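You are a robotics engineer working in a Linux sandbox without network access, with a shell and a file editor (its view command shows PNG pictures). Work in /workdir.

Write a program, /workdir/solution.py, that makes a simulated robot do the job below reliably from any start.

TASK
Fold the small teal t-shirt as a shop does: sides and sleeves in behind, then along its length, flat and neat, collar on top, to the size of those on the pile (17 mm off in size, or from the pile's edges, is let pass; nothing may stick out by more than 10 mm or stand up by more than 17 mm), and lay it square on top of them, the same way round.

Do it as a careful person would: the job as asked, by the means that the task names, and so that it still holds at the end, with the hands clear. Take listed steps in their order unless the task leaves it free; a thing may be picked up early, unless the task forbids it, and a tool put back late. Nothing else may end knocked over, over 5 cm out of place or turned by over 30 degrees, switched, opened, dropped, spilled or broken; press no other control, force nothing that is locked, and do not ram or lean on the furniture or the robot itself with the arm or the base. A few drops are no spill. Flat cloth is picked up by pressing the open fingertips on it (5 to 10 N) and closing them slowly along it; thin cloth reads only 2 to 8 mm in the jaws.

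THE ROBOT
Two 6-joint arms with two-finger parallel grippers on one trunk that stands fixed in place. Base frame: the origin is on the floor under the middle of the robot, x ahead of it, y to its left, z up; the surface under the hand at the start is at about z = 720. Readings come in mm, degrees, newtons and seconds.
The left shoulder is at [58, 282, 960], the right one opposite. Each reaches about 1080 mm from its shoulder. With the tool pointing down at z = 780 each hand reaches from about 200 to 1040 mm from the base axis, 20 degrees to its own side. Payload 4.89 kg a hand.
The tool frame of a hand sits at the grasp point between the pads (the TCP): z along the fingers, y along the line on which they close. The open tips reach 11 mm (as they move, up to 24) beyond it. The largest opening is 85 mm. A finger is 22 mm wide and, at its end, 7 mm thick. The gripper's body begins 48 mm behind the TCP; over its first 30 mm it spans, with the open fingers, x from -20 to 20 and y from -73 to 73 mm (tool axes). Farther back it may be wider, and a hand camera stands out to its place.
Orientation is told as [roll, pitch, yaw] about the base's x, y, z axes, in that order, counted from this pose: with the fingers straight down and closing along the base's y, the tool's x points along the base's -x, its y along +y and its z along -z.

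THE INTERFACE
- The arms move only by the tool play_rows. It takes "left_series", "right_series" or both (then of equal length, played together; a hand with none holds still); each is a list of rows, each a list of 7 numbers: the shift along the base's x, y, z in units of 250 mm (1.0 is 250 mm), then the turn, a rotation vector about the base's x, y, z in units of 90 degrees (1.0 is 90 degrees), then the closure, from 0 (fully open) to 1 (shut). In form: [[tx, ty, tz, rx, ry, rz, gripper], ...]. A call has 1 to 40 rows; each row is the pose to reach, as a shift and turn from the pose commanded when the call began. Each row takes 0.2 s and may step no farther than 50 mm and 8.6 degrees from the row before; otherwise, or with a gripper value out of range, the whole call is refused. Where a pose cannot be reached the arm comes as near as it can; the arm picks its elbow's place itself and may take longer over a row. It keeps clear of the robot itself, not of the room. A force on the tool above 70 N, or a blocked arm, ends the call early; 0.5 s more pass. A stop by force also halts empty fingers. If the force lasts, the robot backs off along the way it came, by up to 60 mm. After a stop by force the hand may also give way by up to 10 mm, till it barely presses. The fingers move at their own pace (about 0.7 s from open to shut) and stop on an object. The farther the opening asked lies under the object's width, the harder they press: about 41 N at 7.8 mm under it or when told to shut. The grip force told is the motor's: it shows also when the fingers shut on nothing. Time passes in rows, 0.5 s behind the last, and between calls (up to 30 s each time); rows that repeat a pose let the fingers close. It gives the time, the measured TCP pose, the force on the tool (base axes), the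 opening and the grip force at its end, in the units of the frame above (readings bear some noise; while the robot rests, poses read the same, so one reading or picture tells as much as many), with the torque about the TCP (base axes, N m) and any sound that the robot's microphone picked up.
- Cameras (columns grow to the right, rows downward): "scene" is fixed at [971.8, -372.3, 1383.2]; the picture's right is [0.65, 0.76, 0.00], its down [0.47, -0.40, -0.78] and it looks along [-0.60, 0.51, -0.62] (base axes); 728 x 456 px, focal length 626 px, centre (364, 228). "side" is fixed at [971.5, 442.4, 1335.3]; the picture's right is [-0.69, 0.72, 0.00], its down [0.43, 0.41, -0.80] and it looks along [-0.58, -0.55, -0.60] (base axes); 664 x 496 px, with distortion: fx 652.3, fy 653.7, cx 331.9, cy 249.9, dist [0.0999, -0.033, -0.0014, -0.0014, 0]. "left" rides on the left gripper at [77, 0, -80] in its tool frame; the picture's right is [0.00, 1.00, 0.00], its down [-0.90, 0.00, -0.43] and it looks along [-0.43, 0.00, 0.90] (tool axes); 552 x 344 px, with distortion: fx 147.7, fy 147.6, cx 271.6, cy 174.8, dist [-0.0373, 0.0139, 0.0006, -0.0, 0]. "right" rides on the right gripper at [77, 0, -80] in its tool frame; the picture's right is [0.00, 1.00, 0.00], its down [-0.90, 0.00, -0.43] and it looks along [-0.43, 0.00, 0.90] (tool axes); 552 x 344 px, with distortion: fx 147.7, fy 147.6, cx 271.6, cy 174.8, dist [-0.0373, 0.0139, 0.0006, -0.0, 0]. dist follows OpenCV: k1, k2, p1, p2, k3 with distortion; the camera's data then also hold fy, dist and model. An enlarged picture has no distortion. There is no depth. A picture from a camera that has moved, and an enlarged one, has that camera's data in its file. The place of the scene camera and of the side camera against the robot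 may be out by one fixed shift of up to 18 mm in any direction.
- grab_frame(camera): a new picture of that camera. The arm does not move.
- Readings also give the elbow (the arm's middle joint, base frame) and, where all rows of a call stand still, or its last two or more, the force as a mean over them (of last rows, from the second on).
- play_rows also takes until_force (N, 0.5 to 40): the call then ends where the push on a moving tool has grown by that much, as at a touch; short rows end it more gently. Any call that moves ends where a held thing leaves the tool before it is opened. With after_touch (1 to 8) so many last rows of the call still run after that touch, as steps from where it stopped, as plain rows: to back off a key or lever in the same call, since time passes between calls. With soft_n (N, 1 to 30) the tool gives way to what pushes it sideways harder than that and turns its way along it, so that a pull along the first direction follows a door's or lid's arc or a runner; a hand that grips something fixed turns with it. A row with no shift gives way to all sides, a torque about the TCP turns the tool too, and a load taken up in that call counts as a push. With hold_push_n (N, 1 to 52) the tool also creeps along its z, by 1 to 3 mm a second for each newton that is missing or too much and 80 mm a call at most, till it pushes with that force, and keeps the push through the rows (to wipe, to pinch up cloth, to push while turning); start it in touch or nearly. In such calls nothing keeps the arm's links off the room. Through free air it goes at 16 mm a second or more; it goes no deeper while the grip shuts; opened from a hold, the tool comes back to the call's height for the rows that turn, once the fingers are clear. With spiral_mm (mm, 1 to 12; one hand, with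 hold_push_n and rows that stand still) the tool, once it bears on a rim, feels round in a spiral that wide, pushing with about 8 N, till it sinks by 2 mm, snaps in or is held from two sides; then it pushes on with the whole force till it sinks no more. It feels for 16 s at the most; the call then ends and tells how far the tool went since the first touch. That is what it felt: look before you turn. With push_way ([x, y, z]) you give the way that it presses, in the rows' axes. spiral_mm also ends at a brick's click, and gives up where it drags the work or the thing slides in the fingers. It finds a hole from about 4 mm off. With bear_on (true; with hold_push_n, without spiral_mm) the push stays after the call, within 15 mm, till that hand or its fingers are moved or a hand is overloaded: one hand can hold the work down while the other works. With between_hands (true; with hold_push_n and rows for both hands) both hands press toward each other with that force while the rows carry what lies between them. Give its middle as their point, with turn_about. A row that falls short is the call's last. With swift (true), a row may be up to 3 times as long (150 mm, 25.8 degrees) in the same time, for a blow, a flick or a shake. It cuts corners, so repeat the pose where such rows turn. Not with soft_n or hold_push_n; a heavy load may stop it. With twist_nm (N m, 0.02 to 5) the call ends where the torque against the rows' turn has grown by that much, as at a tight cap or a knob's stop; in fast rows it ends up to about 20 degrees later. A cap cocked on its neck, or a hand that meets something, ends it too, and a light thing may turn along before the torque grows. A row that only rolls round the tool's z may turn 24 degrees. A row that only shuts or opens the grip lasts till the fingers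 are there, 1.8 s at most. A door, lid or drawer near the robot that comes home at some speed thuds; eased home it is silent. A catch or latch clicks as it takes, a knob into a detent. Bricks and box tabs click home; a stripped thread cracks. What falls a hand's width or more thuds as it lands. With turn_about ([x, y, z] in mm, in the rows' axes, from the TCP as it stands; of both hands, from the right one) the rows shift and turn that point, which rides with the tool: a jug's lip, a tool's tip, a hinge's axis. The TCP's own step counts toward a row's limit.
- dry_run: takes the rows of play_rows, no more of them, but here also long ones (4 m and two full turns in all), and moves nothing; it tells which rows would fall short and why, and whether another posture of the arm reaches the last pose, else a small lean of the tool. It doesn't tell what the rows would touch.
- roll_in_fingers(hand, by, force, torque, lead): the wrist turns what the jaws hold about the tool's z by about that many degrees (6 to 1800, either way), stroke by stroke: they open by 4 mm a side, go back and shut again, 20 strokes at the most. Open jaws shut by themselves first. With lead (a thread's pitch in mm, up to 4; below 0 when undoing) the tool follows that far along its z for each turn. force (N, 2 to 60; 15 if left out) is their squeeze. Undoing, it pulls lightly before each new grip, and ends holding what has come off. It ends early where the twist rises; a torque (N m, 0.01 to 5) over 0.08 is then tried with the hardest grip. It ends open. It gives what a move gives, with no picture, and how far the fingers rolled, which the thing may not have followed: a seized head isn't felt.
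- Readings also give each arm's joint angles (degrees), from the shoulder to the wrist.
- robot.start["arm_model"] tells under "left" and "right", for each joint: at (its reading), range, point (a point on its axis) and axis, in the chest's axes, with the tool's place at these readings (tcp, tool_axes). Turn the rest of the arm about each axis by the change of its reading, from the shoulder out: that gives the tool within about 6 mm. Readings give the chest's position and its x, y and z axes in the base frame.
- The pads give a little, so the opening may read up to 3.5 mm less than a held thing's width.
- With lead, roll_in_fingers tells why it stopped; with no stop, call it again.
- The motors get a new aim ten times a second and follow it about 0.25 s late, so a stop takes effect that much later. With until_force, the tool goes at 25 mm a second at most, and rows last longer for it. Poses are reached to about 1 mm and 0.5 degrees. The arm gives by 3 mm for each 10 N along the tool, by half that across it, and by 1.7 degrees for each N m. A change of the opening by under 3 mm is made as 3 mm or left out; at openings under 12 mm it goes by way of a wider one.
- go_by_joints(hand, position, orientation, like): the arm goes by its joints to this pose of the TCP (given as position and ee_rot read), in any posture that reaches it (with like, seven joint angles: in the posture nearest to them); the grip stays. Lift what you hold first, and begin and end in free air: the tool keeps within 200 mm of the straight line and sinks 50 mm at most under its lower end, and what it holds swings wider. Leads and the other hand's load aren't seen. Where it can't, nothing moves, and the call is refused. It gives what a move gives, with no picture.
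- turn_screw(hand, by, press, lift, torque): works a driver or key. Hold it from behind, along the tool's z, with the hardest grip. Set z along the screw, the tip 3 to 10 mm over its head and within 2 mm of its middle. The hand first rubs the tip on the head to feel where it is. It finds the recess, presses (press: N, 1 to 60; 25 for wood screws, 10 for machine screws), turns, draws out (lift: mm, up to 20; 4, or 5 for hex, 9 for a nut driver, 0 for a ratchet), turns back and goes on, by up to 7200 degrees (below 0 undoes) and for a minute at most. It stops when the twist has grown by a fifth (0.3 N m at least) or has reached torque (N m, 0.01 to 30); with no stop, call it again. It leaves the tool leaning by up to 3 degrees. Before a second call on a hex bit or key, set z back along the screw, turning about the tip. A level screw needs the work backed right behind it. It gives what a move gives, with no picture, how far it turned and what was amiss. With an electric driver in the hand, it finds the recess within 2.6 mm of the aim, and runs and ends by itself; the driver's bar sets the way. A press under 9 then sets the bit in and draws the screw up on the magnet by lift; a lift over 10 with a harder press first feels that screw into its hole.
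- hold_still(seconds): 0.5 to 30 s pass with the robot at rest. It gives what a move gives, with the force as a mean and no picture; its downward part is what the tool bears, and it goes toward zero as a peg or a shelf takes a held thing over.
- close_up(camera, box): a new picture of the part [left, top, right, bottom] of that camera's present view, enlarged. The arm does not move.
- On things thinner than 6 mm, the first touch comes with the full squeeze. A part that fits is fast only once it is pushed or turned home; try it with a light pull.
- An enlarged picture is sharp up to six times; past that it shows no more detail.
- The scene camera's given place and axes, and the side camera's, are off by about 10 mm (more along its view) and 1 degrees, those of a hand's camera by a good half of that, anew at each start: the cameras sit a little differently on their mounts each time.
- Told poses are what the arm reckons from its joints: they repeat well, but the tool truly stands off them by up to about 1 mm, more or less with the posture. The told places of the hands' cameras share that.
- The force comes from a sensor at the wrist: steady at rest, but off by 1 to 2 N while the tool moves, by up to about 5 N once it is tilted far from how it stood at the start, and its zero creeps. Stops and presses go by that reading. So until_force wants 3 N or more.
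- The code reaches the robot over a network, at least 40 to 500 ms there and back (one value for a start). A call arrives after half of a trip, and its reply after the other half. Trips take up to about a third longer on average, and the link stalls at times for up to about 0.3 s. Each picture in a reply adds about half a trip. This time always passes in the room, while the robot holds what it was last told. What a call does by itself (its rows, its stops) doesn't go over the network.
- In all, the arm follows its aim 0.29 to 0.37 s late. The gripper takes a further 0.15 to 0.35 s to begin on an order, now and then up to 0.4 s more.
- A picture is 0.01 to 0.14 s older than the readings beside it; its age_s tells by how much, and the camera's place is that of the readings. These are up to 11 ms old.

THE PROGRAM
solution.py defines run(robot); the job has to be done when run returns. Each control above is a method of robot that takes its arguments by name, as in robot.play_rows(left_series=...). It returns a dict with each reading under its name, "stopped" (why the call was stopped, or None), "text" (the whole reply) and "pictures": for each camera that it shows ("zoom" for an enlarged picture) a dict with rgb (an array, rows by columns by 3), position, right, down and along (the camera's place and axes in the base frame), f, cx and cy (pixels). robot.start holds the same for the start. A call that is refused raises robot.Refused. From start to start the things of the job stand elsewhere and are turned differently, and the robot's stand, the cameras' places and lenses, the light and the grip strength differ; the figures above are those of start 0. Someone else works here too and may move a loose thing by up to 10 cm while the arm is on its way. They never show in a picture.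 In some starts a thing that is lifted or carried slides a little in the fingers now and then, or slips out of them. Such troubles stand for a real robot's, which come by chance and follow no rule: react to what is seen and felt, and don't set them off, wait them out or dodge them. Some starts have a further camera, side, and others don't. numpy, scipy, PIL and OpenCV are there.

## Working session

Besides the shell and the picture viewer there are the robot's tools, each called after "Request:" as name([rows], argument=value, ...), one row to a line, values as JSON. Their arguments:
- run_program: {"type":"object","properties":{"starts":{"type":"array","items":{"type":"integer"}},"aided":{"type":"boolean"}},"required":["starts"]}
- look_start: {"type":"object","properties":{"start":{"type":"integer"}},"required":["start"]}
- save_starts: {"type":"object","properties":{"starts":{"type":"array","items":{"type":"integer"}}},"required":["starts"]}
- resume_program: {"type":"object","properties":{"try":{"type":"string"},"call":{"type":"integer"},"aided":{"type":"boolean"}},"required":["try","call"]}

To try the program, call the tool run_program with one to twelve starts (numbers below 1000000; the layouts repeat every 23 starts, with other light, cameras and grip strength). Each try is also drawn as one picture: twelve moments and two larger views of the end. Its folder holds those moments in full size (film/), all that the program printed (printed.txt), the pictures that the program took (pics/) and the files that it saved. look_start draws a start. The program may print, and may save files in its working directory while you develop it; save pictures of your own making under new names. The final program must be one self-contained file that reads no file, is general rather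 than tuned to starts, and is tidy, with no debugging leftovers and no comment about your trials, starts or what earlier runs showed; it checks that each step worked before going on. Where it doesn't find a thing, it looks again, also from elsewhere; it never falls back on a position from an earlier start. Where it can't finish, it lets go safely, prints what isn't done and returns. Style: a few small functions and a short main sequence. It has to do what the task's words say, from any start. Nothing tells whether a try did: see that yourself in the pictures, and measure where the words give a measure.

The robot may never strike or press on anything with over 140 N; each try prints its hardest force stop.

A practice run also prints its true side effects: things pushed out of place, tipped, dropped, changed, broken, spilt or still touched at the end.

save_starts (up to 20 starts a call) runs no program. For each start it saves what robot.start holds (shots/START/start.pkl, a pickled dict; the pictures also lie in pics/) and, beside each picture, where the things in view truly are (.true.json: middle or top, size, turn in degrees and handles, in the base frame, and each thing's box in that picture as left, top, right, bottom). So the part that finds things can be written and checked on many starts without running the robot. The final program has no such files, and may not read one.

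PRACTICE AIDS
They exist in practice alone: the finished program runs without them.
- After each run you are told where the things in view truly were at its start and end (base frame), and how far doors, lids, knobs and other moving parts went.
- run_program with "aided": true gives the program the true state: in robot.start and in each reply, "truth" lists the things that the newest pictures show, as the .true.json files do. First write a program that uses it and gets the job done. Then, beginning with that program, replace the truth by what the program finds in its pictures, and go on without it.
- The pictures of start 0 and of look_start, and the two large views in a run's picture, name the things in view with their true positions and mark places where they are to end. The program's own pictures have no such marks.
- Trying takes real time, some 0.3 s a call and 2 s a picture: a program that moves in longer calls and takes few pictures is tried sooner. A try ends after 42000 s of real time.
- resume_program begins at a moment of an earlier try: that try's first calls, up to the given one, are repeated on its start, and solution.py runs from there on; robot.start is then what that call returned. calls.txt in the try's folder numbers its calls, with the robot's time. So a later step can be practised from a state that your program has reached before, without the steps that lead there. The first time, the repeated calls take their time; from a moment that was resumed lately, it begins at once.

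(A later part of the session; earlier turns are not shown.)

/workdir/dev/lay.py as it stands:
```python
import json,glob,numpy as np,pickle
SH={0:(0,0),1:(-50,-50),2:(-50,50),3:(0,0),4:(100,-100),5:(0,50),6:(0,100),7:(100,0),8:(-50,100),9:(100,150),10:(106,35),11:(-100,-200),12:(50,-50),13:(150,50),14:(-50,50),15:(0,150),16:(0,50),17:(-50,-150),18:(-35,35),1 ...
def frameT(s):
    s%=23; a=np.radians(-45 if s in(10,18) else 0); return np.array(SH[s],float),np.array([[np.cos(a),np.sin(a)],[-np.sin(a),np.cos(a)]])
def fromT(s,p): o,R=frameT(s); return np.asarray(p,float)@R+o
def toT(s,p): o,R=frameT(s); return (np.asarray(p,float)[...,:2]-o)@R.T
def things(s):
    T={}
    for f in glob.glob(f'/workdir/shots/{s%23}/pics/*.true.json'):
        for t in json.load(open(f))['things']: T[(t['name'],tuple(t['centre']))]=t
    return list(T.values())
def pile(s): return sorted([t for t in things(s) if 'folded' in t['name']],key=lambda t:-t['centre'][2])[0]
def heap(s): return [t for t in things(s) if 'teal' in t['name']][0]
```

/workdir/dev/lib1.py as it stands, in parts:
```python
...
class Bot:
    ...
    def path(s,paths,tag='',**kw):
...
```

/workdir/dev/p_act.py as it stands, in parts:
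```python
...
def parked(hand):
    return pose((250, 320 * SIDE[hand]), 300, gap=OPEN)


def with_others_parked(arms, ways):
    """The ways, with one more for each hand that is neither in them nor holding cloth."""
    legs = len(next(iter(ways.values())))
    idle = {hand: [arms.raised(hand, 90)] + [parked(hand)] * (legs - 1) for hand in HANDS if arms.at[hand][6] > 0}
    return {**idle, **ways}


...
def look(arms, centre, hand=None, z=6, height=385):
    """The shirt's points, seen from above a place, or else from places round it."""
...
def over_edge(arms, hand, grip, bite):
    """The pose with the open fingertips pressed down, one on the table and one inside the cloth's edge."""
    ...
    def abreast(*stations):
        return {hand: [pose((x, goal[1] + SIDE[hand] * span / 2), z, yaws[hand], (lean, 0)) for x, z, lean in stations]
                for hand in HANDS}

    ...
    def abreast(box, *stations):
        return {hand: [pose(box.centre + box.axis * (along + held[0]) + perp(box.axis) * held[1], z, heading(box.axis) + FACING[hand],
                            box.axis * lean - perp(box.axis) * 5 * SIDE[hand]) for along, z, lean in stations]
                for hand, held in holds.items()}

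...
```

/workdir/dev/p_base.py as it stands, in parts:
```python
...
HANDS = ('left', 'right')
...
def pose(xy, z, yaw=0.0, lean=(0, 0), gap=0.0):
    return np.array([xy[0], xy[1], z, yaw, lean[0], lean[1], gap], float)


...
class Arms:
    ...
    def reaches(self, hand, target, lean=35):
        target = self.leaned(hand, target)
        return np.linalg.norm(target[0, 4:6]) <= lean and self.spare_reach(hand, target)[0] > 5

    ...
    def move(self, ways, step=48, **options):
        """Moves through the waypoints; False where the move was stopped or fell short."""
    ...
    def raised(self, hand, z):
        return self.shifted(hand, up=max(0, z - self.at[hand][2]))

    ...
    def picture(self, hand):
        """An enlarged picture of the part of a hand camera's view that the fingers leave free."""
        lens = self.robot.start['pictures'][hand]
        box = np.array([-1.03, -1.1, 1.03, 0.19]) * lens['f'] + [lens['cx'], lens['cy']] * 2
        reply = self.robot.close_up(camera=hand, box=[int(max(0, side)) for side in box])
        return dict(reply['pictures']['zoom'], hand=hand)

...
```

```bash
cd /workdir/dev; cat p_act.py
```

```text
# ---------------------------------------------------------------- looking

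def parked(hand):
    return pose((250, 320 * SIDE[hand]), 300, gap=OPEN)


def with_others_parked(arms, ways):
    """The ways, with one more for each hand that is neither in them nor holding cloth."""
    legs = len(next(iter(ways.values())))
    idle = {hand: [arms.raised(hand, 90)] + [parked(hand)] * (legs - 1) for hand in HANDS if arms.at[hand][6] > 0}
    return {**idle, **ways}


def view_from(arms, hand, spot):
    arms.move(with_others_parked(arms, {hand: [arms.raised(hand, 90), spot, spot]}))
    return arms.picture(hand)


def look(arms, centre, hand=None, z=6, height=385):
    """The shirt's points, seen from above a place, or else from places round it."""
    for shift in [(0, 0), (-120, 0), (120, 0), (0, -150), (0, 150)]:
        spot = pose(np.add(centre, shift), height, gap=OPEN)
        eye = hand or max(HANDS, key=lambda h: arms.spare_reach(h, spot)[0])
        arms.last_view = view_from(arms, eye, spot)
        points = shirt_points(arms, arms.last_view, z)
        if points is not None:
            return points
    raise Failed('the teal shirt is nowhere to be seen')


def look_at_pile(arms, centre, height):
    for shift in [(0, 40), (-90, 90), (90, 90), (0, 160)]:
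        found = pile_points(arms, view_from(arms, 'right', pose(np.add(centre, shift), 380, gap=OPEN)), height - 14)
        if found:
            return pile_box(*found)
    raise Failed('the pile was not found')


def feel_height(arms, place):
    arms.move({'right': [pose(place, 115, gap=4)] * 2})
    arms.move({'right': [pose(place, 10, gap=4)]}, step=5, until_force=3)
    height = arms.at['right'][2] + 1
    arms.move({'right': [pose(place, 115, gap=4)]})
    return height


def first_look(arms):
    """Sets the table frame roughly, with the heap straight ahead; returns the heap's place."""
    pictures = [dict(arms.robot.start['pictures'][hand], hand=hand) for hand in HANDS]
    for yaw, lean in [(0, -20), (0, 20), (60, 0), (-60, 0), (0, 0)]:
        patches = [shirt_points(arms, p, 25, centre=(600, 0), half=(500, 800)) for p in pictures]
        if any(patch is not None for patch in patches):
            heap = np.vstack([patch for patch in patches if patch is not None]).mean(0)
            edge = find_edge(arms, pictures, heap)
            if edge:
                arms.shift_frame(*edge)
                return np.array([np.linalg.norm(heap - edge[0]), 0])
        arms.move({hand: [pose(arms.at[hand], 385, yaw, (lean, 0), OPEN)] * 2 for hand in HANDS})
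        pictures += [arms.picture(hand) for hand in HANDS]
    raise Failed("the shirt and the table's edge were not found")


def survey(arms):
    """Calibrates the cameras and sets the table frame; returns the heap's place, the pile's box and its height."""
    heap = first_look(arms)
    pictures = []
    for x, y, z, yaw, lean in [(-60, 215, 385, 0, 0), (0, 190, 330, -75, 0), (0, 230, 260, 0, 14), (0, 250, 340, 65, 0)]:
        arms.move({hand: [pose(heap + (x, y * SIDE[hand]), z, yaw * SIDE[hand], (lean, 0), OPEN)] * 2 for hand in HANDS})
        pictures += [arms.picture(hand) for hand in HANDS]
    calibrate(arms, pictures)
    edge = find_edge(arms, pictures, heap)
    if edge:
        arms.shift_frame(*edge)
    sightings = [found[0].mean(0) for found in (pile_points(arms, picture, 50) for picture in pictures) if found]
    pile = look_at_pile(arms, np.median(sightings, 0) if sightings else (250, -350), 60)
    half = (abs(pile.axis[0]) * pile.width + abs(pile.axis[1]) * pile.length) / 2
    arms.wall[1] = table_end(arms, pictures[1::2], pile.centre[1] - half - 25) - WALL_GAP
    height = feel_height(arms, pile.centre)
    pile = look_at_pile(arms, pile.centre, height)
    leftmost = left_bound(arms, pictures[::2], 200) - SPAN / 2 - 25
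    between_arms = (arms.base['left'][1] + arms.base['right'][1]) / 2
    lane = min(max(between_arms, pile.centre[1] + half + SPAN / 2 + 45), leftmost)
    arms.wall[1] -= lane
    arms.shift_frame((0, lane), 0)
    return heap - (0, lane), pile._replace(centre=pile.centre - (0, lane)), height


# ---------------------------------------------------------------- handling cloth

def over_edge(arms, hand, grip, bite):
    """The pose with the open fingertips pressed down, one on the table and one inside the cloth's edge."""
    z = np.interp(bite.gap, [30, 47], [1.6, 0.5]) - 0.4 * min(bite.tilt, 5)
    for swing in (0, 15, -15, 30, -30, 45, -45):
        outward = toward(heading(grip.outward) + swing)
        lean = grip.lean - outward * bite.tilt
        target = pose(grip.edge - grip.outward * (bite.depth - bite.gap / 2), z, jaw_yaw(outward, grip.yaw), lean, bite.gap)
        target = arms.leaned(hand, target, perp(outward), 16)[0]
        if arms.spare_reach(hand, target)[0] > 10:
            stretch = target[4:6] - lean
            return target + pose(unit(stretch) * min(6, np.linalg.norm(stretch) / 2), 0)    # it stands on the fingers' corners
    raise Failed(f'the {hand} hand does not reach the cloth')


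def seen_closely(arms, hand, grip):
    """The grip, set on the cloth's edge or corner as the hovering hand sees it."""
    points = shirt_points(arms, arms.picture(hand), centre=grip.edge, half=(70, 70), res=1.0)
    if points is not None:
        ahead, aside = (points - grip.edge) @ grip.outward, np.abs((points - grip.edge) @ perp(grip.outward))
        best = np.argmax(ahead - 0.6 * aside - 99 * (aside > 15))
        if abs(ahead[best]) < 30 and aside[best] <= 15:
            return grip._replace(edge=points[best])
    return grip


def pinch(arms, grips, bite, refine=True):
    """Presses the open fingertips across the cloth's edge, shuts them and lifts a little; retries a miss."""
    if any(np.linalg.norm(a.edge - b.edge) < 110 for a, b in combinations(grips.values(), 2)):
        raise Failed('the places to pinch lie too close together')
    for deeper in (0, 5, 10):
        hover = {hand: over_edge(arms, hand, grip, bite) + pose((0, 0), 110) for hand, grip in grips.items()}
        arms.move(with_others_parked(arms, {hand: [arms.raised(hand, 90), spot, spot] for hand, spot in hover.items()}))
        down = {hand: over_edge(arms, hand, seen_closely(arms, hand, grip) if refine else grip,
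                                bite._replace(depth=bite.depth + deeper, gap=bite.gap + deeper)) for hand, grip in grips.items()}
        if not arms.move({hand: [spot + pose((0, 0), 18), spot, spot] for hand, spot in down.items()}, step=[48, 11, 48]):
            continue
        ease = {hand: (-grip.outward * bite.shove, np.clip((arms.push(hand) - bite.force) * 0.33, -2.5, 3))
                for hand, grip in grips.items()}
        arms.move({hand: [arms.shifted(hand, xy, up), arms.shifted(hand, xy, up, 0), arms.shifted(hand, xy, 17, 0)]
                   for hand, (xy, up) in ease.items()})
        grips = {hand: grip for hand, grip in grips.items() if not arms.holds(hand)}
        if not grips:
            return
    raise Failed('the cloth could not be pinched')


def let_go(arms, onward, gap=28, up=70):
    """Opens the hands and draws them off the cloth, each along its own way."""
    arms.move({hand: [arms.shifted(hand, gap=gap), arms.shifted(hand, way * 26, 6, gap), arms.shifted(hand, way * 34, up, gap)]
               for hand, way in onward.items()})


def carry(arms, ways, step=48):
    """Moves hands that hold cloth, and checks that they got there and still hold it."""
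    if not arms.move(ways, step):
        raise Failed('an arm was stopped while carrying the shirt')
    if not all(arms.holds(hand) for hand in ways):
        raise Failed('the shirt slipped from the fingers')


def hang_and_lay(arms, span, goal, yaws):
    """Lifts the shirt clear, pulls it taut and drags it in over the table's edge; returns how far short it ended."""
    def abreast(*stations):
        return {hand: [pose((x, goal[1] + SIDE[hand] * span / 2), z, yaws[hand], (lean, 0)) for x, z, lean in stations]
                for hand in HANDS}

    carry(arms, {hand: [arms.raised(hand, 110), *way] for hand, way in abreast((0, 450, 0)).items()})
    arms.move({hand: [arms.shifted(hand, LEFT * SIDE[hand] * 75)] for hand in HANDS}, step=5, until_force=3)
    span = arms.at['left'][1] - arms.at['right'][1] - 8
    last = goal[0]
    while last > 0 and not all(arms.reaches(hand, way[0], 36) for hand, way in abreast((last, 8, -15)).items()):
        last -= 10
    for out, low in [(-80, 110), (-70, 190), (-50, 260), (-10, 320), (50, 340)]:
        dip = [(out - 10, 380, 0), (out, low, 0), (out + 10 + low, 40, -15)]
        if arms.can_move(abreast(*dip)):
            break
    carry(arms, abreast(*dip, (last, 8, -15)))
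    return goal[0] - last


def drag_on(arms, distance):
    """Finishes a lay that one arm cannot reach to: the other drags by the middle of the leading edge."""
    hand = max(HANDS, key=lambda h: arms.spare_reach(h, pose(arms.at[h], 0))[0])
    middle = (arms.at['left'][:2] + arms.at['right'][:2]) / 2
    let_go(arms, {hand: AHEAD}, 44)
    points = look(arms, middle + (-60, SIDE[hand] * 120), hand)
    pinch(arms, {hand: Grip(extreme(points[np.abs(points[:, 1] - middle[1]) < 8], AHEAD), AHEAD, -90 * SIDE[hand])}, HEM)
    let_go(arms, {OTHER[hand]: AHEAD}, 44)
    carry(arms, {hand: [pose(arms.at[hand][:2] + AHEAD * distance, 8, arms.at[hand][3], (-15, 0))]})
    let_go(arms, {hand: AHEAD}, 44)


def lay_out(arms, span, goal, yaws):
    short = hang_and_lay(arms, span, goal, yaws)
    if short > 45:
        drag_on(arms, short)
    else:
        let_go(arms, {hand: AHEAD for hand in HANDS}, TUNE['lay_gap'], 150)


def turn_over(arms, targets, height):
    """Carries the held edges over in an arc."""
    reach = max(np.linalg.norm(target[:2] - arms.at[hand][:2]) for hand, target in targets.items())
    share = np.linspace(0, 1, int(reach / 35) + 3)[1:, None]
    along, up = share / 2 + (1 - np.cos(np.pi * share)) / 4, pose((0, 0), height - 16) * np.abs(np.sin(np.pi * share)) ** 0.6
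    carry(arms, {hand: list(arms.at[hand] + (target - arms.at[hand]) * along + up) for hand, target in targets.items()})


# ---------------------------------------------------------------- spreading

FACING = {hand: -90 * SIDE[hand] for hand in HANDS}


def take_heap(arms, points):
    """Pinches the two tips of the shirt that lie farthest apart, and returns the distance between the hands."""
    hull = cv2.convexHull(points.astype(np.float32))[:, 0]
    tips = sorted(max(combinations(hull, 2), key=lambda pair: np.linalg.norm(pair[0] - pair[1])), key=lambda tip: -tip[1])
    across = -perp(unit(tips[0] - tips[1]))
    grips = {}
    for hand, tip, inset in zip(HANDS, tips, (20, 28)):
        middle = tip + inset * unit(points[np.linalg.norm(points - tip, axis=1) < 55].mean(0) - tip)
        grips[hand] = Grip(middle, across, heading(across) + FACING[hand], perp(across) * -8 * SIDE[hand])
    pinch(arms, grips, HEAP, refine=False)
    return np.linalg.norm(arms.at['left'][:2] - arms.at['right'][:2])


def open_up(arms, points):
    """Shakes the heap out by its tips, then by its sleeves, so that it lies open with the hem near."""
    hang_and_lay(arms, take_heap(arms, points), (400, 0), FACING)
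    held = arms.at['left'][:2]
    let_go(arms, {'left': AHEAD}, 44)
    points = look(arms, (held[0] - 170, held[1] + 30), 'left')
    distance = np.linalg.norm(points - held, axis=1)
    sleeve = extreme(points[(distance > 130) & (distance < 205)], unit((-0.3, 1)))
    pinch(arms, {'left': Grip(sleeve + AHEAD * 12, LEFT, 0)}, LOOSE_SLEEVE)
    lay_out(arms, 330, (400, 0), FACING)


def hem_place(arms, pile):
    """Where the hem is to lie: far in but in easy reach, with the shirt clear of the pile."""
    def drawback(place):
        end, lane = place
        gap = min(clearance(pile, (x, lane - (SPAN / 2 if x < end - 290 else 165))) for x in range(0, end, 20))
        strain = max(20 - arms.spare_reach(hand, pose((end + 10, lane + 85 * SIDE[hand]), 0))[0] for hand in HANDS)
        return (3 * max(0, 50 - gap) + np.interp(strain, [30, 110, 400], [0, 50, 1200])
                + np.interp(end, [390, 430, 480], [65, 20, 0]) - 0.1 * lane)

    return min(product(range(390, 481, 10), range(-100, 1, 10)), key=drawback)


def hem_corners(points, outward):
    """The corners of the edge that faces this way, by the side they lie on."""
    corners = {hand: extreme(points, outward + LEFT * SIDE[hand] * 0.8) for hand in HANDS}
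    if not 250 < np.linalg.norm(corners['left'] - corners['right']) < 360:
        raise Failed('the hem does not lie open')
    return corners


def lay_by_hem(arms, points, way, goal):
    """Takes the hem, which faces this way, by its corners and lays the shirt out again, collar near."""
    corners = hem_corners(points, way)
    along = unit(corners['left'] - corners['right'])
    outward = -perp(along) * way[0]
    pinch(arms, {hand: Grip(corners[hand] - along * SIDE[hand] * 16, outward, FACING[hand]) for hand in HANDS}, HEM)
    lay_out(arms, 240, goal, FACING)


def turn_by_hem(arms, points, goal):
    """Takes each near hem corner with the opposite hand and lays the shirt out again, collar near, same face up."""
    corners = hem_corners(points, -AHEAD)
    outward = perp(unit(corners['left'] - corners['right']))
    first = max(HANDS, key=lambda h: arms.spare_reach(h, pose(corners[h] + AHEAD * 250, 0))[0]
                + arms.spare_reach(OTHER[h], pose(corners[h], 0))[0])
    second, side = OTHER[first], SIDE[first]
    inward = perp(outward) * -side
    pinch(arms, {first: Grip(corners[second] + inward * 16, outward, -90 * side)}, HEM._replace(**TUNE['hem']))
    start = arms.at[first]
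    carry(arms, {first: [pose(corners[first] + toward(heading(-inward) + side * angle) * radius, z, start[3] + side * angle)
                         for angle, radius, z in [(12, 265, 70), (45, 230, 130), (85, 230, 120)]]})
    near = shirt_points(arms, view_from(arms, second, pose(corners[first], 150, -90 * side, gap=32)),
                        centre=corners[first], half=(90, 90), res=1.0)
    corner = corners[first] if near is None else extreme(near, outward + inward * 0.6)
    pinch(arms, {second: Grip(corner - inward * 16, outward, -90 * side)}, HEM._replace(**TUNE['hem']))
    middle = (arms.at[first][:2] + arms.at[second][:2]) / 2
    carry(arms, {hand: [pose(middle + toward(side * angle) * 115 * (1 if hand == first else -1), z, side * yaw)
                        for angle, z, yaw in [(0, 200, 0 if hand == first else -40), (45, 380, 45), (90, 450, 90)]]
                 for hand in HANDS})
    lay_out(arms, 240, goal, dict.fromkeys(HANDS, 90 * side))


def body_box(points):
    """The flat shirt's box, its axis from the middle of the hem end to the middle of the collar."""
    box = fit_box(points, -AHEAD, (0.1, 0.5))
    stations = np.array([-0.3 * box.length, box.length / 2 - 20])
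    middle = profile(points, box.centre, box.axis, stations).mean(1)
    slope = np.diff(middle)[0] / np.diff(stations)[0]
    return box._replace(centre=box.centre + perp(box.axis) * (middle[0] - slope * stations[0]),
                        axis=unit(box.axis + slope * perp(box.axis)))


def lies_flat(points):
    """Whether the outline is that of a spread t-shirt with the collar near."""
    body = body_box(points)
    widths = np.diff(profile(points, body.centre, body.axis, np.array([-0.4, -0.1, 0.22, 0.48]) * body.length))[:, 0]
    return (body.axis[0] < -0.97 and 420 < body.length < 465 and widths[:2].min() > 290
            and widths[2] > 385 and widths[3] < 180)


def spread(arms, heap, pile):
    """Brings the shirt to lie flat and face down, collar near; returns its points."""
    goal = hem_place(arms, pile)
    open_up(arms, look(arms, heap, z=8, height=330))
    points = look(arms, (220, 0))
    if shows_print(arms, arms.last_view):
        lay_by_hem(arms, points, -AHEAD, goal)
    else:
        turn_by_hem(arms, points, goal)
    for tries_left in (2, 1, 0):
        points = look(arms, (goal[0] - 200, goal[1]))
        if shows_print(arms, arms.last_view):
            raise Failed('the shirt lies face up')
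        if lies_flat(points):
            return points
        if tries_left:
            lay_by_hem(arms, points, AHEAD, goal)
    raise Failed('the shirt does not lie flat')


# ---------------------------------------------------------------- folding

def side_bound(points, body, hand, station):
    """How far out the cloth reaches on this hand's side, at a distance from the collar's end."""
    bounds = profile(points, body.centre, body.axis, body.length / 2 - station + np.arange(-15, 16, 5))
    return abs(np.median(bounds[:, int(hand == 'right')]))


def fold_side(arms, points, body, hand, crease, pile):
    """Turns one side over, first by its edge, then by its sleeve, to a crease so far from the shirt's middle."""
    def place(station, out):
        return body.centre + body.axis * (body.length / 2 - station) + outward * out

    outward = -perp(body.axis) * SIDE[hand]
    station = 440 - TUNE['station']
    edge = side_bound(points, body, hand, station)
    pinch(arms, {hand: Grip(place(station, edge), outward, 0)}, SIDE_EDGE._replace(**TUNE['edge']))
    target = place(station - TUNE['edge_slack'], 2 * crease - edge + SIDE_EDGE.depth + TUNE['edge_roll'])
    turn_over(arms, {hand: pose(target, 16, arms.at[hand][3], outward * TUNE['edge_lean'])}, TUNE['edge_arc'])
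    let_go(arms, {hand: -outward})

    points = look(arms, body.centre, hand)
    tip = extreme(points[(points - body.centre) @ body.axis > 0.05 * body.length], outward)
    span, inset = (tip - body.centre) @ outward, max(0, 52 - clearance(pile, tip))
    pinch(arms, {hand: Grip(tip - outward * inset, outward, 0)}, SLEEVE._replace(**TUNE['sleeve']), refine=not inset)
    target = pose(place(440 - TUNE['sleeve_station'], 2 * crease - span + SLEEVE.depth + inset), 24, arms.at[hand][3])
    turn_over(arms, {hand: target}, TUNE['arc'])
    near = shirt_points(arms, arms.wide_picture(hand), centre=place(120, crease), half=(130, 70), res=1.0)
    excess = 0 if near is None else side_bound(near, body, hand, 85) + TUNE['flatten'] - crease
    carry(arms, {hand: [target + pose(-outward * np.clip(2 * excess, 0, 70), 0, 0, outward * TUNE['sleeve_lean'])]})
    let_go(arms, {hand: -outward})


def fold_sides(arms, points, pile):
    """Folds both sides in, the second to the pile's width from the first; returns the strip's points."""
    body, width = body_box(points), pile.width - TUNE['narrower']
    fold_side(arms, points, body, 'left', width / 2, pile)
    points = look(arms, body.centre)
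    done = np.mean([side_bound(points, body, 'left', station) for station in (100, 170, 240)])
    fold_side(arms, points, body, 'right', np.clip(width - done, width / 2 - 8, width / 2 + 8), pile)
    points = look(arms, body.centre, z=10)
    if np.ptp(points @ perp(fit_box(points, -AHEAD).axis)) > pile.width + 60:
        raise Failed('the sides did not stay folded')
    return points


def fold_length(arms, points, pile):
    """Turns the hem over onto the collar end, by its corners; returns the packet's box."""
    strip = fit_box(points, -AHEAD, (0.3, 0.85))
    sideways = {hand: -perp(strip.axis) * SIDE[hand] for hand in HANDS}
    corners = {hand: extreme(points, way - strip.axis) for hand, way in sideways.items()}
    pinch(arms, {hand: Grip(corners[hand], unit(way - strip.axis), FACING[hand] / 2) for hand, way in sideways.items()},
          CORNER._replace(**TUNE['corner']))
    apart = np.linalg.norm(arms.at['left'][:2] - arms.at['right'][:2])
    collar = strip.centre + strip.axis * (strip.length / 2 - (2 * pile.length - strip.length + TUNE['short']))
    onward = {hand: unit(way + strip.axis) for hand, way in sideways.items()}
    turn_over(arms, {hand: pose(collar + way * apart / 2, TUNE['length_z'], arms.at[hand][3] - 70 * SIDE[hand], onward[hand] * -TUNE['length_lean'])
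                     for hand, way in sideways.items()}, TUNE['length_arc'])
    let_go(arms, onward)
    packet = fit_box(look(arms, strip.centre + strip.axis * strip.length / 4, z=14, height=300), -strip.axis, (0.25, 0.85))
    if packet.length > pile.length + 60:
        raise Failed('the length fold did not hold')
    return packet


# ---------------------------------------------------------------- stacking

def stack(arms, packet, pile, height):
    """Lifts the folded shirt by its crease and lays it on the pile from the far edge, so that the collar comes on top."""
    def abreast(box, *stations):
        return {hand: [pose(box.centre + box.axis * (along + held[0]) + perp(box.axis) * held[1], z, heading(box.axis) + FACING[hand],
                            box.axis * lean - perp(box.axis) * 5 * SIDE[hand]) for along, z, lean in stations]
                for hand, held in holds.items()}

    def farthest():
        return next((along for along in range(140, 0, -5) if all(
            arms.reaches(hand, way[0], 80) for hand, way in abreast(pile, (along, height + 215, 20)).items())), 0)

    holds = {hand: np.array([0, TUNE['hold'] * SIDE[hand]]) for hand in HANDS}
    if farthest() < 125:
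        holds['left'][1] = packet.width / 2 - 12
    pinch(arms, {hand: Grip(way[0][:2], packet.axis, way[0][3], way[0][4:6])
                 for hand, way in abreast(packet, (packet.length / 2, 0, 0)).items()}, CREASE._replace(**TUNE['crease']))
    middle = np.mean([arms.at[hand][:2] for hand in HANDS], 0)
    holds = {hand: np.array([(arms.at[hand][:2] - middle) @ packet.axis, (arms.at[hand][:2] - packet.centre) @ perp(packet.axis)])
             for hand in HANDS}
    far, last = farthest(), TUNE['fin'] - packet.length / 2
    carry(arms, abreast(packet, (80, 130, 0), (30, 250, 0), (30, height + 260, 0)), 35)
    carry(arms, abreast(pile, (far - 60, height + 260, 20), (far, height + 255, 20), (far, height + np.interp(far, [110, 140], [215, 185]), 20),
                        *[(min(far, last + along), height + up, lean) for along, up, lean in [(140, 165, 25), (75, 90, 35), (28, 26, 45), (0, 20, 45)]]),
          [35, 35, 20, 22, 22, 22, 22])
    let_go(arms, dict.fromkeys(HANDS, -pile.axis), 26)


def pat(arms, pile, height):
    """Presses the corners of the crease down."""
    spots = {hand: pose(pile.centre - pile.axis * (pile.length / 2 - TUNE['pat_in']) + perp(pile.axis) * SIDE[hand] * (pile.width / 2 - TUNE['pat_in']),
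                        height, heading(pile.axis) + FACING[hand], pile.axis * 12 - perp(pile.axis) * 8 * SIDE[hand], 12) for hand in HANDS}
    arms.move({hand: [spot + pose((0, 0), up) for up in (75, 40, TUNE['pat_z'], TUNE['pat_z'])] for hand, spot in spots.items()}, step=[48, 48, 12, 12])
    arms.move({hand: [spot + pose((0, 0), 80)] for hand, spot in spots.items()})


def check_result(arms, pile, height):
    points = look(arms, pile.centre + (0, 30), 'right', z=height + 12, height=380) - pile.centre
    for way, size in [(pile.axis, pile.length), (perp(pile.axis), pile.width)]:
        ends = np.percentile(points @ way, (0.1, 99.9))
        if max(abs(ends[1] - ends[0] - size), *np.abs(np.abs(ends) - size / 2)) > TOLERANCE:
            raise Failed("the shirt lies on the pile, but is off the pile's size or edges")
    if not shows_print(arms, arms.last_view):
        raise Failed('the shirt lies on the pile, but not with its front on top')


def withdraw(arms):
    """Sets down what the hands still hold and takes them clear."""
    holding = [hand for hand in HANDS if arms.at[hand][6] == 0]
    if holding:
        middle = np.mean([arms.at[hand][:2] for hand in holding], 0)
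        if min(arms.at[hand][2] for hand in holding) > 120:
            arms.move({hand: [arms.shifted(hand, (200, 0) - middle, up) for up in (0, 60 - arms.at[hand][2])] for hand in holding})
        arms.move({hand: [arms.shifted(hand, gap=40)] * 2 for hand in holding})
    arms.move({hand: [arms.raised(hand, 150), parked(hand)] for hand in HANDS})


def run(robot):
    arms = Arms(robot)
    try:
        heap, pile, height = survey(arms)
        shirt = spread(arms, heap, pile)
        strip = fold_sides(arms, shirt, pile)
        packet = fold_length(arms, strip, pile)
        pile = look_at_pile(arms, pile.centre, height)
        stack(arms, packet, pile, height)
        pat(arms, pile, height)
        check_result(arms, pile, height)
    except (Failed, robot.Refused) as problem:
        print('Not done:', problem)
    withdraw(arms)
```

```bash
cd /workdir/dev; cat tail.py; cat mk.sh; cat variants.py; cat mock2.py
```

```text
# ================================================================ dev only
import time, json, traceback, inspect
TUNE = dict(hem={}, edge={}, sleeve={}, corner={}, crease={}, lay_gap=32, station=115, edge_slack=4, edge_roll=-8, edge_lean=25, edge_arc=50,
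            sleeve_station=348, arc=100, flatten=4, sleeve_lean=45, narrower=6, short=14, length_z=26, length_lean=35, length_arc=140,
            hold=66, fin=26, pat_in=20, pat_z=9)
VARIANTS = {}
#VARIANTS#
_T0 = time.time()
_ARMS = []


def note(*a):
    with open('log.txt', 'a') as f:
        print(*a, file=f)


class Spy:
    def __init__(s, robot):
        s.r, s.start, s.Refused, s.n, s.last = robot, robot.start, robot.Refused, 0, None
        s.truth(robot.start)

    def truth(s, r):
        for t in r.get('truth', []) or []:
            if 'teal' in t['name'] and _ARMS:
                L = lambda p: np.round(_ARMS[0].local(p)).astype(int).tolist()
                line = f"      T {[L(p) for p in t.get('own_corners', [])]} neck {L(t['neck']) if 'neck' in t else None} open {t.get('lies_open')} top {t.get('top_z')}"
                if line != s.last:
                    note(line)
                s.last = line

    def __getattr__(s, name):
        def call(**k):
            r = getattr(s.r, name)(**k)
            s.n += 1
            who = '>'.join(f.function for f in inspect.stack()[1:7][::-1] if f.function not in ('g', '<lambda>', 'carried', 'laid', 'turned', 'move', 'run', '_run', 'carry', 'picture', '<module>', '<listcomp>', '<dictcomp>'))
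            if name == 'play_rows':
                a = _ARMS[0]
                keep = a.reading, dict(a.at)
                a.reading = r
                out = []
                for h in HANDS:
                    if h + '_series' in k:
                        a.resync(h)
                        out.append(f"{h[0]}{np.round(a.at[h][:6]).astype(int).tolist()} F{r[h + '_force']} w{r[h + '_grip_width']}".replace(', ', ' '))
                a.reading, a.at = keep
                note(f"{s.n} [{time.time() - _T0:.0f}s t={r['t']:.1f}] {who}", *out, (r['stopped'] or '')[:60],
                     [l[:150] for l in r['text'].split('\n') if 'short' in l] or '')
            elif name == 'dry_run':
                note(s.n, 'dry', r['text'][:130])
            else:
                note(s.n, name, k.get('camera'), who)
            s.truth(r)
            return r
        return call


_init, _run = Arms.__init__, run


def _spy_init(s, robot):
    _ARMS[:] = [s]
    _init(s, robot)


Arms.__init__ = _spy_init
_shift = Arms.shift_frame


def _spy_shift(s, *a):
    _shift(s, *a)
    note('FRAME', json.dumps([s.origin.round(1).tolist(), round(float(s.turn.as_rotvec(degrees=True)[2]), 2),
                              {h: m.round(2).tolist() for h, m in s.mount.items()}]))


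Arms.shift_frame = _spy_shift


def _tell(name):
    f = globals()[name]

    def g(*a, **k):
        r = f(*a, **k)
        with np.printoptions(precision=2, suppress=True):
            note('   =', name, str(r).replace('array', '').replace('np.float64', '')[:260])
        return r
    globals()[name] = g


for _n in ('survey', 'look_at_pile', 'hem_place', 'lies_flat', 'hem_corners', 'seen_closely', 'hang_and_lay', 'side_bound', 'table_end'):
    _tell(_n)


def _shot():
    r = _ARMS[0].robot
    r.grab_frame(camera='side' if 'side' in r.start['pictures'] else 'scene')


def _zoom(point, size=260):
    a = _ARMS[0]
    for cam in ('scene', 'side'):
        c = a.robot.start['pictures'].get(cam)
        if c and 'position' in c:
            d = a.turn.apply(point) + a.origin - c['position']
            u, v, w = [d @ np.array(c[k]) for k in ('right', 'down', 'along')]
            x, y, r = c['cx'] + c['f'] * u / w, c['cy'] + c['f'] * v / w, c['f'] * size / w
            H, W = c['rgb'].shape[:2]
            box = [int(max(0, x - r)), int(max(0, y - r * .8)), int(min(W, x + r)), int(min(H, y + r * .8))]
            if box[2] - box[0] > 40 and box[3] - box[1] > 40:
                try:
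                    a.robot.close_up(camera=cam, box=box)
                except Exception as e:
                    note('zoom', e)


_carry = carry


def carry(arms, ways, *a):
    _carry(arms, ways, *a)
    who = [f.function for f in inspect.stack()[1:3]]
    if 'stack' in who and arms.at['left'][2] < 150:
        p = np.mean([arms.at[h][:3] for h in ways], 0)
        _zoom(np.r_[p[:2] + (60 * (p[2] < 120), 0), max(p[2] - 110, 40)], 200)


_stack, _pat, _fold_side = stack, pat, fold_side


def print(*a):
    note('PRINT', *a)


def note(*a):
    with open('log.txt', 'a') as f:
        f.write(' '.join(map(str, a)) + '\n')


def _stereo(arms, pile, height):
    for dx, dy in ((35, 75), (35, -5), (-35, 35)):
        spot = pose(pile.centre + (dx + 15, dy), height + 200, gap=OPEN)
        view_from(arms, 'right', spot)


def fold_side(arms, points, body, hand, crease, pile):
    with np.printoptions(precision=3, suppress=True):
        note('   = body', body, hand, round(crease, 1))
    _fold_side(arms, points, body, hand, crease, pile)


def stack(arms, packet, pile, height):
    note('   = packet', packet, pile, height)
    _stack(arms, packet, pile, height)
    _stereo(arms, pile, height)


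def pat(arms, pile, height):
    _pat(arms, pile, height)
    _stereo(arms, pile, height)
    arms.move({h: [parked(h)] for h in HANDS})
    _zoom(np.r_[pile.centre, height], 170)


def run(robot):
    key = tuple(round(x) for h in HANDS for x in robot.start[h + '_position'])
    TUNE.update(VARIANTS.get(key, {}))
    note('KEY', key, VARIANTS.get(key, {}))
    try:
        globals().get('experiment', _run)(Spy(robot))
    except Exception:
        note(traceback.format_exc())


def resumed(robot, frame):
    """Arms for a resumed try."""
    robot.start = dict(robot.start, pictures={h: dict(f=147.7, cx=271.6, cy=174.8) for h in HANDS + ('side',)})
    arms = Arms(robot)
    arms.mount = {h: np.array(m) for h, m in frame[2].items()}
    arms.shift_frame(frame[0][:2], frame[1])
    for h in HANDS:
        w = robot.start[h + '_grip_width']
        arms.at[h][6] = 0 if w < 15 else min(w, OPEN)
    return arms
#!/bin/bash
cd /workdir/dev; python3 - $1 <<'P'
import pickle,os,sys
V={}
if os.path.exists('variants.py'): exec(open('variants.py').read())
K={}
for n,v in V.items():
    s=pickle.load(open(f'/workdir/shots/{n}/start.pkl','rb')); k=tuple(round(x) for h in('left','right') for x in s[h+'_position']); assert k not in K,n; K[k]=v
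open('../solution.py','w').write(open('p_base.py').read()+open('p_act.py').read()+open('tail.py').read().replace('#VARIANTS#','VARIANTS = %r'%K)+(open(sys.argv[1]).read() if sys.argv[1:] else ''))
P
python3 -m py_compile ../solution.py && echo built
V={}
import sys,os,pickle,numpy as np,cv2,importlib.util
from scipy.spatial.transform import Rotation as Rot
import lay
os.chdir('/tmp')
class Refused(Exception): pass
SD={'left':1,'right':-1}
def links(hand,tcp,M):
    back=M[:,2]; s=SD[hand]; base=np.array([60,420*s,960.]); wrist=tcp+242*back; d=wrist-base
    a=np.arctan2(d[1],d[0])+s*np.arcsin(min(1,134/np.hypot(d[0],d[1])))
    f=np.array([np.cos(a),np.sin(a),0]); across=np.array([-np.sin(a),np.cos(a),0]); link=np.cross(across,back); link/=np.linalg.norm(link)
    w2=wrist-100*link; w1=w2+s*127*across; u,v=(w1-base)@f,w1[2]-960; D=np.hypot(u,v)
    b=np.arctan2(v,u)+np.arccos(np.clip((425**2+D*D-392**2)/(2*425*D),-1,1)); el=base+425*(np.cos(b)*f+[0,0,np.sin(b)]); inn=-s*across
    j6=np.degrees(np.arctan2(-link@M[:,1],link@M[:,0]))
    return [(base+138*inn,el+138*inn),(el,el+160*inn),(el+7*inn,w1),(w1,w2+20*inn),(w2-20*link,wrist),(wrist+20*back,tcp+100*back),(tcp+100*back,tcp+20*back),(tcp+100*back,tcp+85*back-80*M[:,0])],817-D,j6,D
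RAD=np.array([62,66,52,50,48,45,28,18])
def pts(L): t=np.linspace(0,1,10)[:,None]; return np.array([a+(b-a)*t for a,b in L])
class Mock:
    Refused=Refused
    def __init__(s,n):
        s.n=n; s.start=pickle.load(open(f'/workdir/shots/{n%23}/start.pkl','rb')); s.t=0; s.k=0; s.warn=[]
        s.p={h:np.array(s.start[h+'_position'],float) for h in SD}; s.R={h:Rot.from_euler('xyz',s.start[h+'_ee_rot'],degrees=True) for h in SD}; s.g={h:0 for h in SD}
    def rep(s,text=''):
        r={'t':s.t,'stopped':None,'text':text,'pictures':{'zoom':{}}}
        for h in s.p: r.update({h+'_position':s.p[h].tolist(),h+'_ee_rot':s.R[h].as_euler('xyz',degrees=True).tolist(),h+'_force':[0,0,5],h+'_grip_width':round(max(3,85*(1-s.g[h])),1)})
        return r
    def go(s,S,dry,kw):
        p0=dict(s.p); R0=dict(s.R); p=dict(p0); R=dict(R0); n=len(next(iter(S.values()))); W={}
        assert n<=40 and all(len(v)==n for v in S.values())
        def w(k,v,i): W[k]=min(W.get(k,(1e9,)),(round(v),i))
        for i in range(n if 'until_force' not in kw else min(n,5 if len(S)==2 else 11)):
            for h,v in S.items():
                q=p0[h]+np.array(v[i][:3])*250; Q=Rot.from_rotvec(np.array(v[i][3:6])*np.pi/2)*R0[h]
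                if np.linalg.norm(q-p[h])>50 or np.degrees((Q*R[h].inv()).magnitude())>8.6 or not 0<=v[i][6]<=1: w('REFUSED',0,i)
                p[h],R[h]=q,Q
                if not dry: s.g[h]=v[i][6]
            L={h:links(h,p[h],R[h].as_matrix()) for h in SD}; P={h:pts(L[h][0]) for h in SD}
            for h in S:
                if L[h][1]<1: w('short '+h,L[h][1],i)
                if L[h][3]<125: w('short near '+h,L[h][3],i)
                if abs(L[h][2])>172: w('J6 '+h,-abs(L[h][2]),i)
                T=lay.toT(s.n,P[h]); c=np.where(T[...,0]>385-RAD[:,None],T[...,1]+560-RAD[:,None],1e3)
                if c.min()<20: w(f'wall {h} {c.min(1).argmin()}',c.min(),i)
                c=P[h][3:,:,0]-130-RAD[3:,None]+1e3*(np.abs(P[h][3:,:,1])>300)
                if c.min()<20: w('chest '+h,c.min(),i)
            D=np.linalg.norm(P['left'][:,None,:,None]-P['right'][None,:,None,:],axis=4).min((2,3))-RAD[:,None]-RAD[None]
            if D.min()<18: w('arms%d%d'%np.unravel_index(D.argmin(),D.shape),D.min(),i)
        if not dry:
            s.p,s.R=p,R; s.t+=n*.2+.5
            if W:
                import inspect
                s.warn.append((s.k,'>'.join(f.function for f in inspect.stack()[3:8][::-1] if f.function not in('move','carry','run','_run','g','call','<lambda>','carried','laid','turned')),W))
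        return W
    def play_rows(s,left_series=None,right_series=None,**kw):
        s.k+=1; s.go({h:v for h,v in(('left',left_series),('right',right_series)) if v},False,kw); return dict(s.rep(),stopped='force' if 'until_force' in kw else None)
    def dry_run(s,left_series=None,right_series=None):
        s.k+=1; W=s.go({h:v for h,v in(('left',left_series),('right',right_series)) if v},True,{})
        return s.rep('short' if any(k.startswith(('short','chest')) or k.startswith('arms') and v[0]<5 for k,v in W.items()) else '')
    def close_up(s,camera,box): s.k+=1; return s.rep()
    def grab_frame(s,camera): s.k+=1; return dict(s.rep(),pictures={camera:{}})
    def hold_still(s,seconds): s.k+=1; return s.rep()
OUT=np.array([(158,0),(158,250),(198,242),(243,325),(125,385),(50,425),(0,415)],float); OUT=np.vstack([OUT,(OUT*[-1,1])[::-1][1:]])
def fill(poly,res=2):
    lo=poly.min(0)-4; m=np.zeros(((np.ptp(poly,axis=0)+8)/res).astype(int)[::-1],np.uint8); cv2.fillPoly(m,[((poly-lo)/res).round().astype(np.int32)],1)
    return np.argwhere(m)[:,::-1]*res+lo
TPL=fill(OUT)
def setup(n):
    spec=importlib.util.spec_from_file_location('sol','/workdir/solution.py'); S=importlib.util.module_from_spec(spec); spec.loader.exec_module(S)
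    m=Mock(n); hp=lay.heap(n); pl=lay.pile(n); st={'pts':fill(np.array(hp['corners'])[:,:2]),'lays':0}
    A=lambda:S._ARMS[0]
    loc=lambda p:A().local(np.c_[p,np.zeros(len(p))])[:,:2]
    glo=lambda p:(A().turn.apply(np.c_[p,np.zeros(len(p))])+A().origin)[:,:2]
    def shirt_points(arms,picture,z=6,centre=(250,0),half=(480,640),res=2):
        p=loc(st['pts']); p=p[(np.abs(p-centre)<half).all(1)]; return p if len(p)>50 else None
    def find_edge(arms,pictures,heap):
        h=lay.toT(n,glo(heap[None])[0]); e=loc(np.array([lay.fromT(n,(430,h[1])),lay.fromT(n,(530,h[1]))])); return e[0],S.heading(e[1]-e[0])
    def pile():
        c=loc(np.array([pl['centre'][:2],pl['centre'][:2]+S.toward(pl['yaw']+90)])); ax=c[1]-c[0]; return S.Box(c[0],ax*np.sign(ax[0]),229,189)
    S.shirt_points=shirt_points; S.find_edge=find_edge; S.calibrate=lambda *a:None; S.pile_points=lambda *a:[pile().centre[None]]; S.pile_box=lambda *a:pile(); S.shows_print=lambda *a:False; S.lies_flat=lambda *a:True; S.check_result=lambda *a:None; S.hem_corners=lambda points,outward:{h:S.extreme(points,outward+S.LEFT*SD[h]*.8) for h in SD}
    S.table_end=lambda arms,*a:loc(np.array([lay.fromT(n,(600,-480))]))[0,1]
    S.left_bound=lambda arms,*a:loc(np.array([lay.fromT(n,(600,404))]))[0,1]
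    def wrap(name,f):
        g0=getattr(S,name); setattr(S,name,lambda *a,**k:f(g0,*a,**k))
    def laid(f,arms,*a,**k):
        r=f(arms,*a,**k); st['lays']+=1; st['lane']=a[1][1]; x=arms.at['left'][0]
        st['pts']=glo(np.c_[x+10-TPL[:,1]*1.035,TPL[:,0]+a[1][1]] if abs(arms.at['left'][3]-arms.at['right'][3])<90 else np.c_[x-390+TPL[:,1],TPL[:,0]]); return r
    wrap('hang_and_lay',laid)
    def dragged(f,arms,d): r=f(arms,d); st['pts']=glo(loc(st['pts'])+[d,0]); return r
    wrap('drag_on',dragged)
    def turned(f,arms,targets,*a,**k):
        h=list(targets)[0]; a0=np.mean([arms.at[h][:2] for h in targets],0); b=np.mean([t[:2] for t in targets.values()],0); r=f(arms,targets,*a,**k); p=loc(st['pts'])
        if len(targets)==1 and a0[0]>250: return r
        nrm=np.array([0,SD[h]]) if len(targets)==1 else np.array([1,0]); d=p@nrm-(93+SD[h]*st['lane'] if len(targets)==1 else (a0+b)[0]/2)
        st['pts']=glo(p-2*np.maximum(d,0)[:,None]*nrm); return r
    wrap('turn_over',turned)
    return S,m,st,loc
if __name__=='__main__':
    for n in map(int,sys.argv[1:]):
        if os.path.exists('log.txt'): os.remove('log.txt')
        S,m,st,loc=setup(n); S.run(m); log=open('log.txt').read()
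        print('==',n,'t %.0f calls %d'%(m.t,m.k),'origin',lay.toT(n,S._ARMS[0].origin).round(),'packet',np.ptp(loc(st['pts']),axis=0).round(),[l[5:] for l in log.split('\n') if 'hem_place' in l or 'PRINT' in l],log[log.index('Traceback'):][-250:].replace('\n',' ') if 'Traceback' in log else '')
        for w in m.warn: print('  ',*w)
```

```bash
cd /workdir/dev; python3 - <<'P'
s=open('p_act.py').read()
old=s[s.index("def with_others_parked"):s.index("def look(arms")]
new='''def approach(arms, spots):
    """Brings hands to these poses from above, once the other hand, unless it holds cloth, has gone aside."""
    ways = {hand: [arms.raised(hand, 90)] + [parked(hand)] * 3 for hand in HANDS if arms.at[hand][6] > 0}
    arms.move({**ways, **{hand: [arms.raised(hand, 90)] * 2 + [spot] * 2 for hand, spot in spots.items()}})


def view_from(arms, hand, spot):
    approach(arms, {hand: spot})
    return arms.picture(hand)


'''
s=s.replace(old,new)
s=s.replace('''        hover = {hand: over_edge(arms, hand, grip, bite) + pose((0, 0), 110) for hand, grip in grips.items()}
        arms.move(with_others_parked(arms, {hand: [arms.raised(hand, 90), spot, spot] for hand, spot in hover.items()}))
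''','''        approach(arms, {hand: over_edge(arms, hand, grip, bite) + pose((0, 0), 110) for hand, grip in grips.items()})
''')
s=s.replace("arms.reaches(hand, way[0], 80) for hand, way in abreast(pile, (along, height + 215, 20))","arms.reaches(hand, way[0], 80) for hand, way in abreast(pile, (along + 4, height + 215, 20))")
open('p_act.py','w').write(s)
P
grep -n with_others p_act.py; ./mk.sh; cd /workdir/dev; for s in 0 2 4 8 9 11 12 13 14 17 18 19 20 22; do (python3 - $s <<'P' > /tmp/mock_$s.txt 2>&1 &
import sys,os,runpy
n=sys.argv[1]
sys.path.insert(0,'/workdir/dev')
src=open('/workdir/dev/mock2.py').read().replace("os.chdir('/tmp')","os.makedirs('/tmp/mk%s',exist_ok=True); os.chdir('/tmp/mk%s')"%(n,n))
exec(compile(src,'mock2','exec'),{'__name__':'__main__'})
P
); done; sleep 45; nproc; cat /tmp/mock_{0,2,4,8,9,11,12,13,14,17,18,19,20,22}.txt
```

```text
built
2
== 0 t 232 calls 134 origin [430. 108.] packet [226. 186.] ['hem_place (470, -50)'] 
   78 fold_sides>look>view_from>approach {'arms57': (-20, 3), 'arms55': (15, 4)}
== 2 t 231 calls 140 origin [430.  95.] packet [226. 186.] ['hem_place (480, 0)'] 
== 4 t 234 calls 137 origin [430. 134.] packet [226. 186.] ['hem_place (390, 0)'] 
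   48 spread>turn_by_hem>view_from>approach {'arms53': (14, 11), 'arms54': (12, 12)}
== 8 t 236 calls 136 origin [430. 123.] packet [226. 186.] ['hem_place (450, -40)'] 
   78 fold_sides>look>view_from>approach {'arms57': (-4, 3)}
== 9 t 246 calls 136 origin [430. 125.] packet [226. 186.] ['hem_place (390, -80)'] 
   115 stack>stack {'wall right 1': (14, 15)}
   123 stack>_stereo>view_from>approach {'wall right 1': (18, 2)}
   131 pat>_stereo>view_from>approach {'wall right 1': (18, 2)}
== 11 t 230 calls 147 origin [430. 134.] packet [226. 186.] ['hem_place (480, 0)'] 
   108 fold_sides>look>view_from>approach {'arms75': (18, 2)}
   116 fold_length>let_go {'chest right': (13, 4)}
   117 fold_length>look>view_from>approach {'chest right': (13, 0)}
== 12 t 235 calls 136 origin [430. 122.] packet [226. 186.] ['hem_place (430, -40)'] 
   48 spread>turn_by_hem>view_from>approach {'arms53': (18, 12)}
   78 fold_sides>look>view_from>approach {'arms57': (7, 3)}
== 13 t 241 calls 136 origin [430. 134.] packet [228. 186.] ['hem_place (390, -60)'] 
   118 stack>stack>let_go {'arms53': (16, 2)}
   119 stack>_stereo>view_from>approach {'arms53': (16, 0)}
== 14 t 234 calls 140 origin [430. 113.] packet [226. 186.] ['hem_place (470, -10)'] 
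   82 fold_sides>look>view_from>approach {'arms57': (16, 2)}
   123 stack>_stereo>view_from>approach {'wall right 2': (20, 20)}
   129 pat>pat {'wall right 2': (8, 13)}
   131 pat>_stereo>view_from>approach {'wall right 2': (16, 17)}
== 17 t 230 calls 143 origin [430. 134.] packet [226. 186.] ['hem_place (450, 0)'] 
   52 spread>turn_by_hem>view_from>approach {'arms35': (16, 11), 'arms45': (15, 12)}
   110 fold_length>let_go {'chest right': (20, 3)}
   111 fold_length>look>view_from>approach {'chest right': (20, 0)}
== 19 t 232 calls 137 origin [430. 100.] packet [226. 186.] ['hem_place (480, 0)'] 
   48 spread>turn_by_hem>view_from>approach {'arms35': (13, 11), 'arms45': (11, 12)}
   96 fold_sides>look>view_from>approach {'arms75': (18, 2)}
== 20 t 236 calls 136 origin [430. 134.] packet [226. 186.] ['hem_place (390, -20)'] 
== 22 t 234 calls 136 origin [430.  98.] packet [226. 186.] ['hem_place (430, -10)'] 
   48 spread>turn_by_hem>view_from>approach {'arms53': (16, 11), 'arms54': (15, 12)}
   118 stack>stack>let_go {'arms43': (13, 3)}
   119 stack>_stereo>view_from>approach {'arms43': (13, 0)}
```

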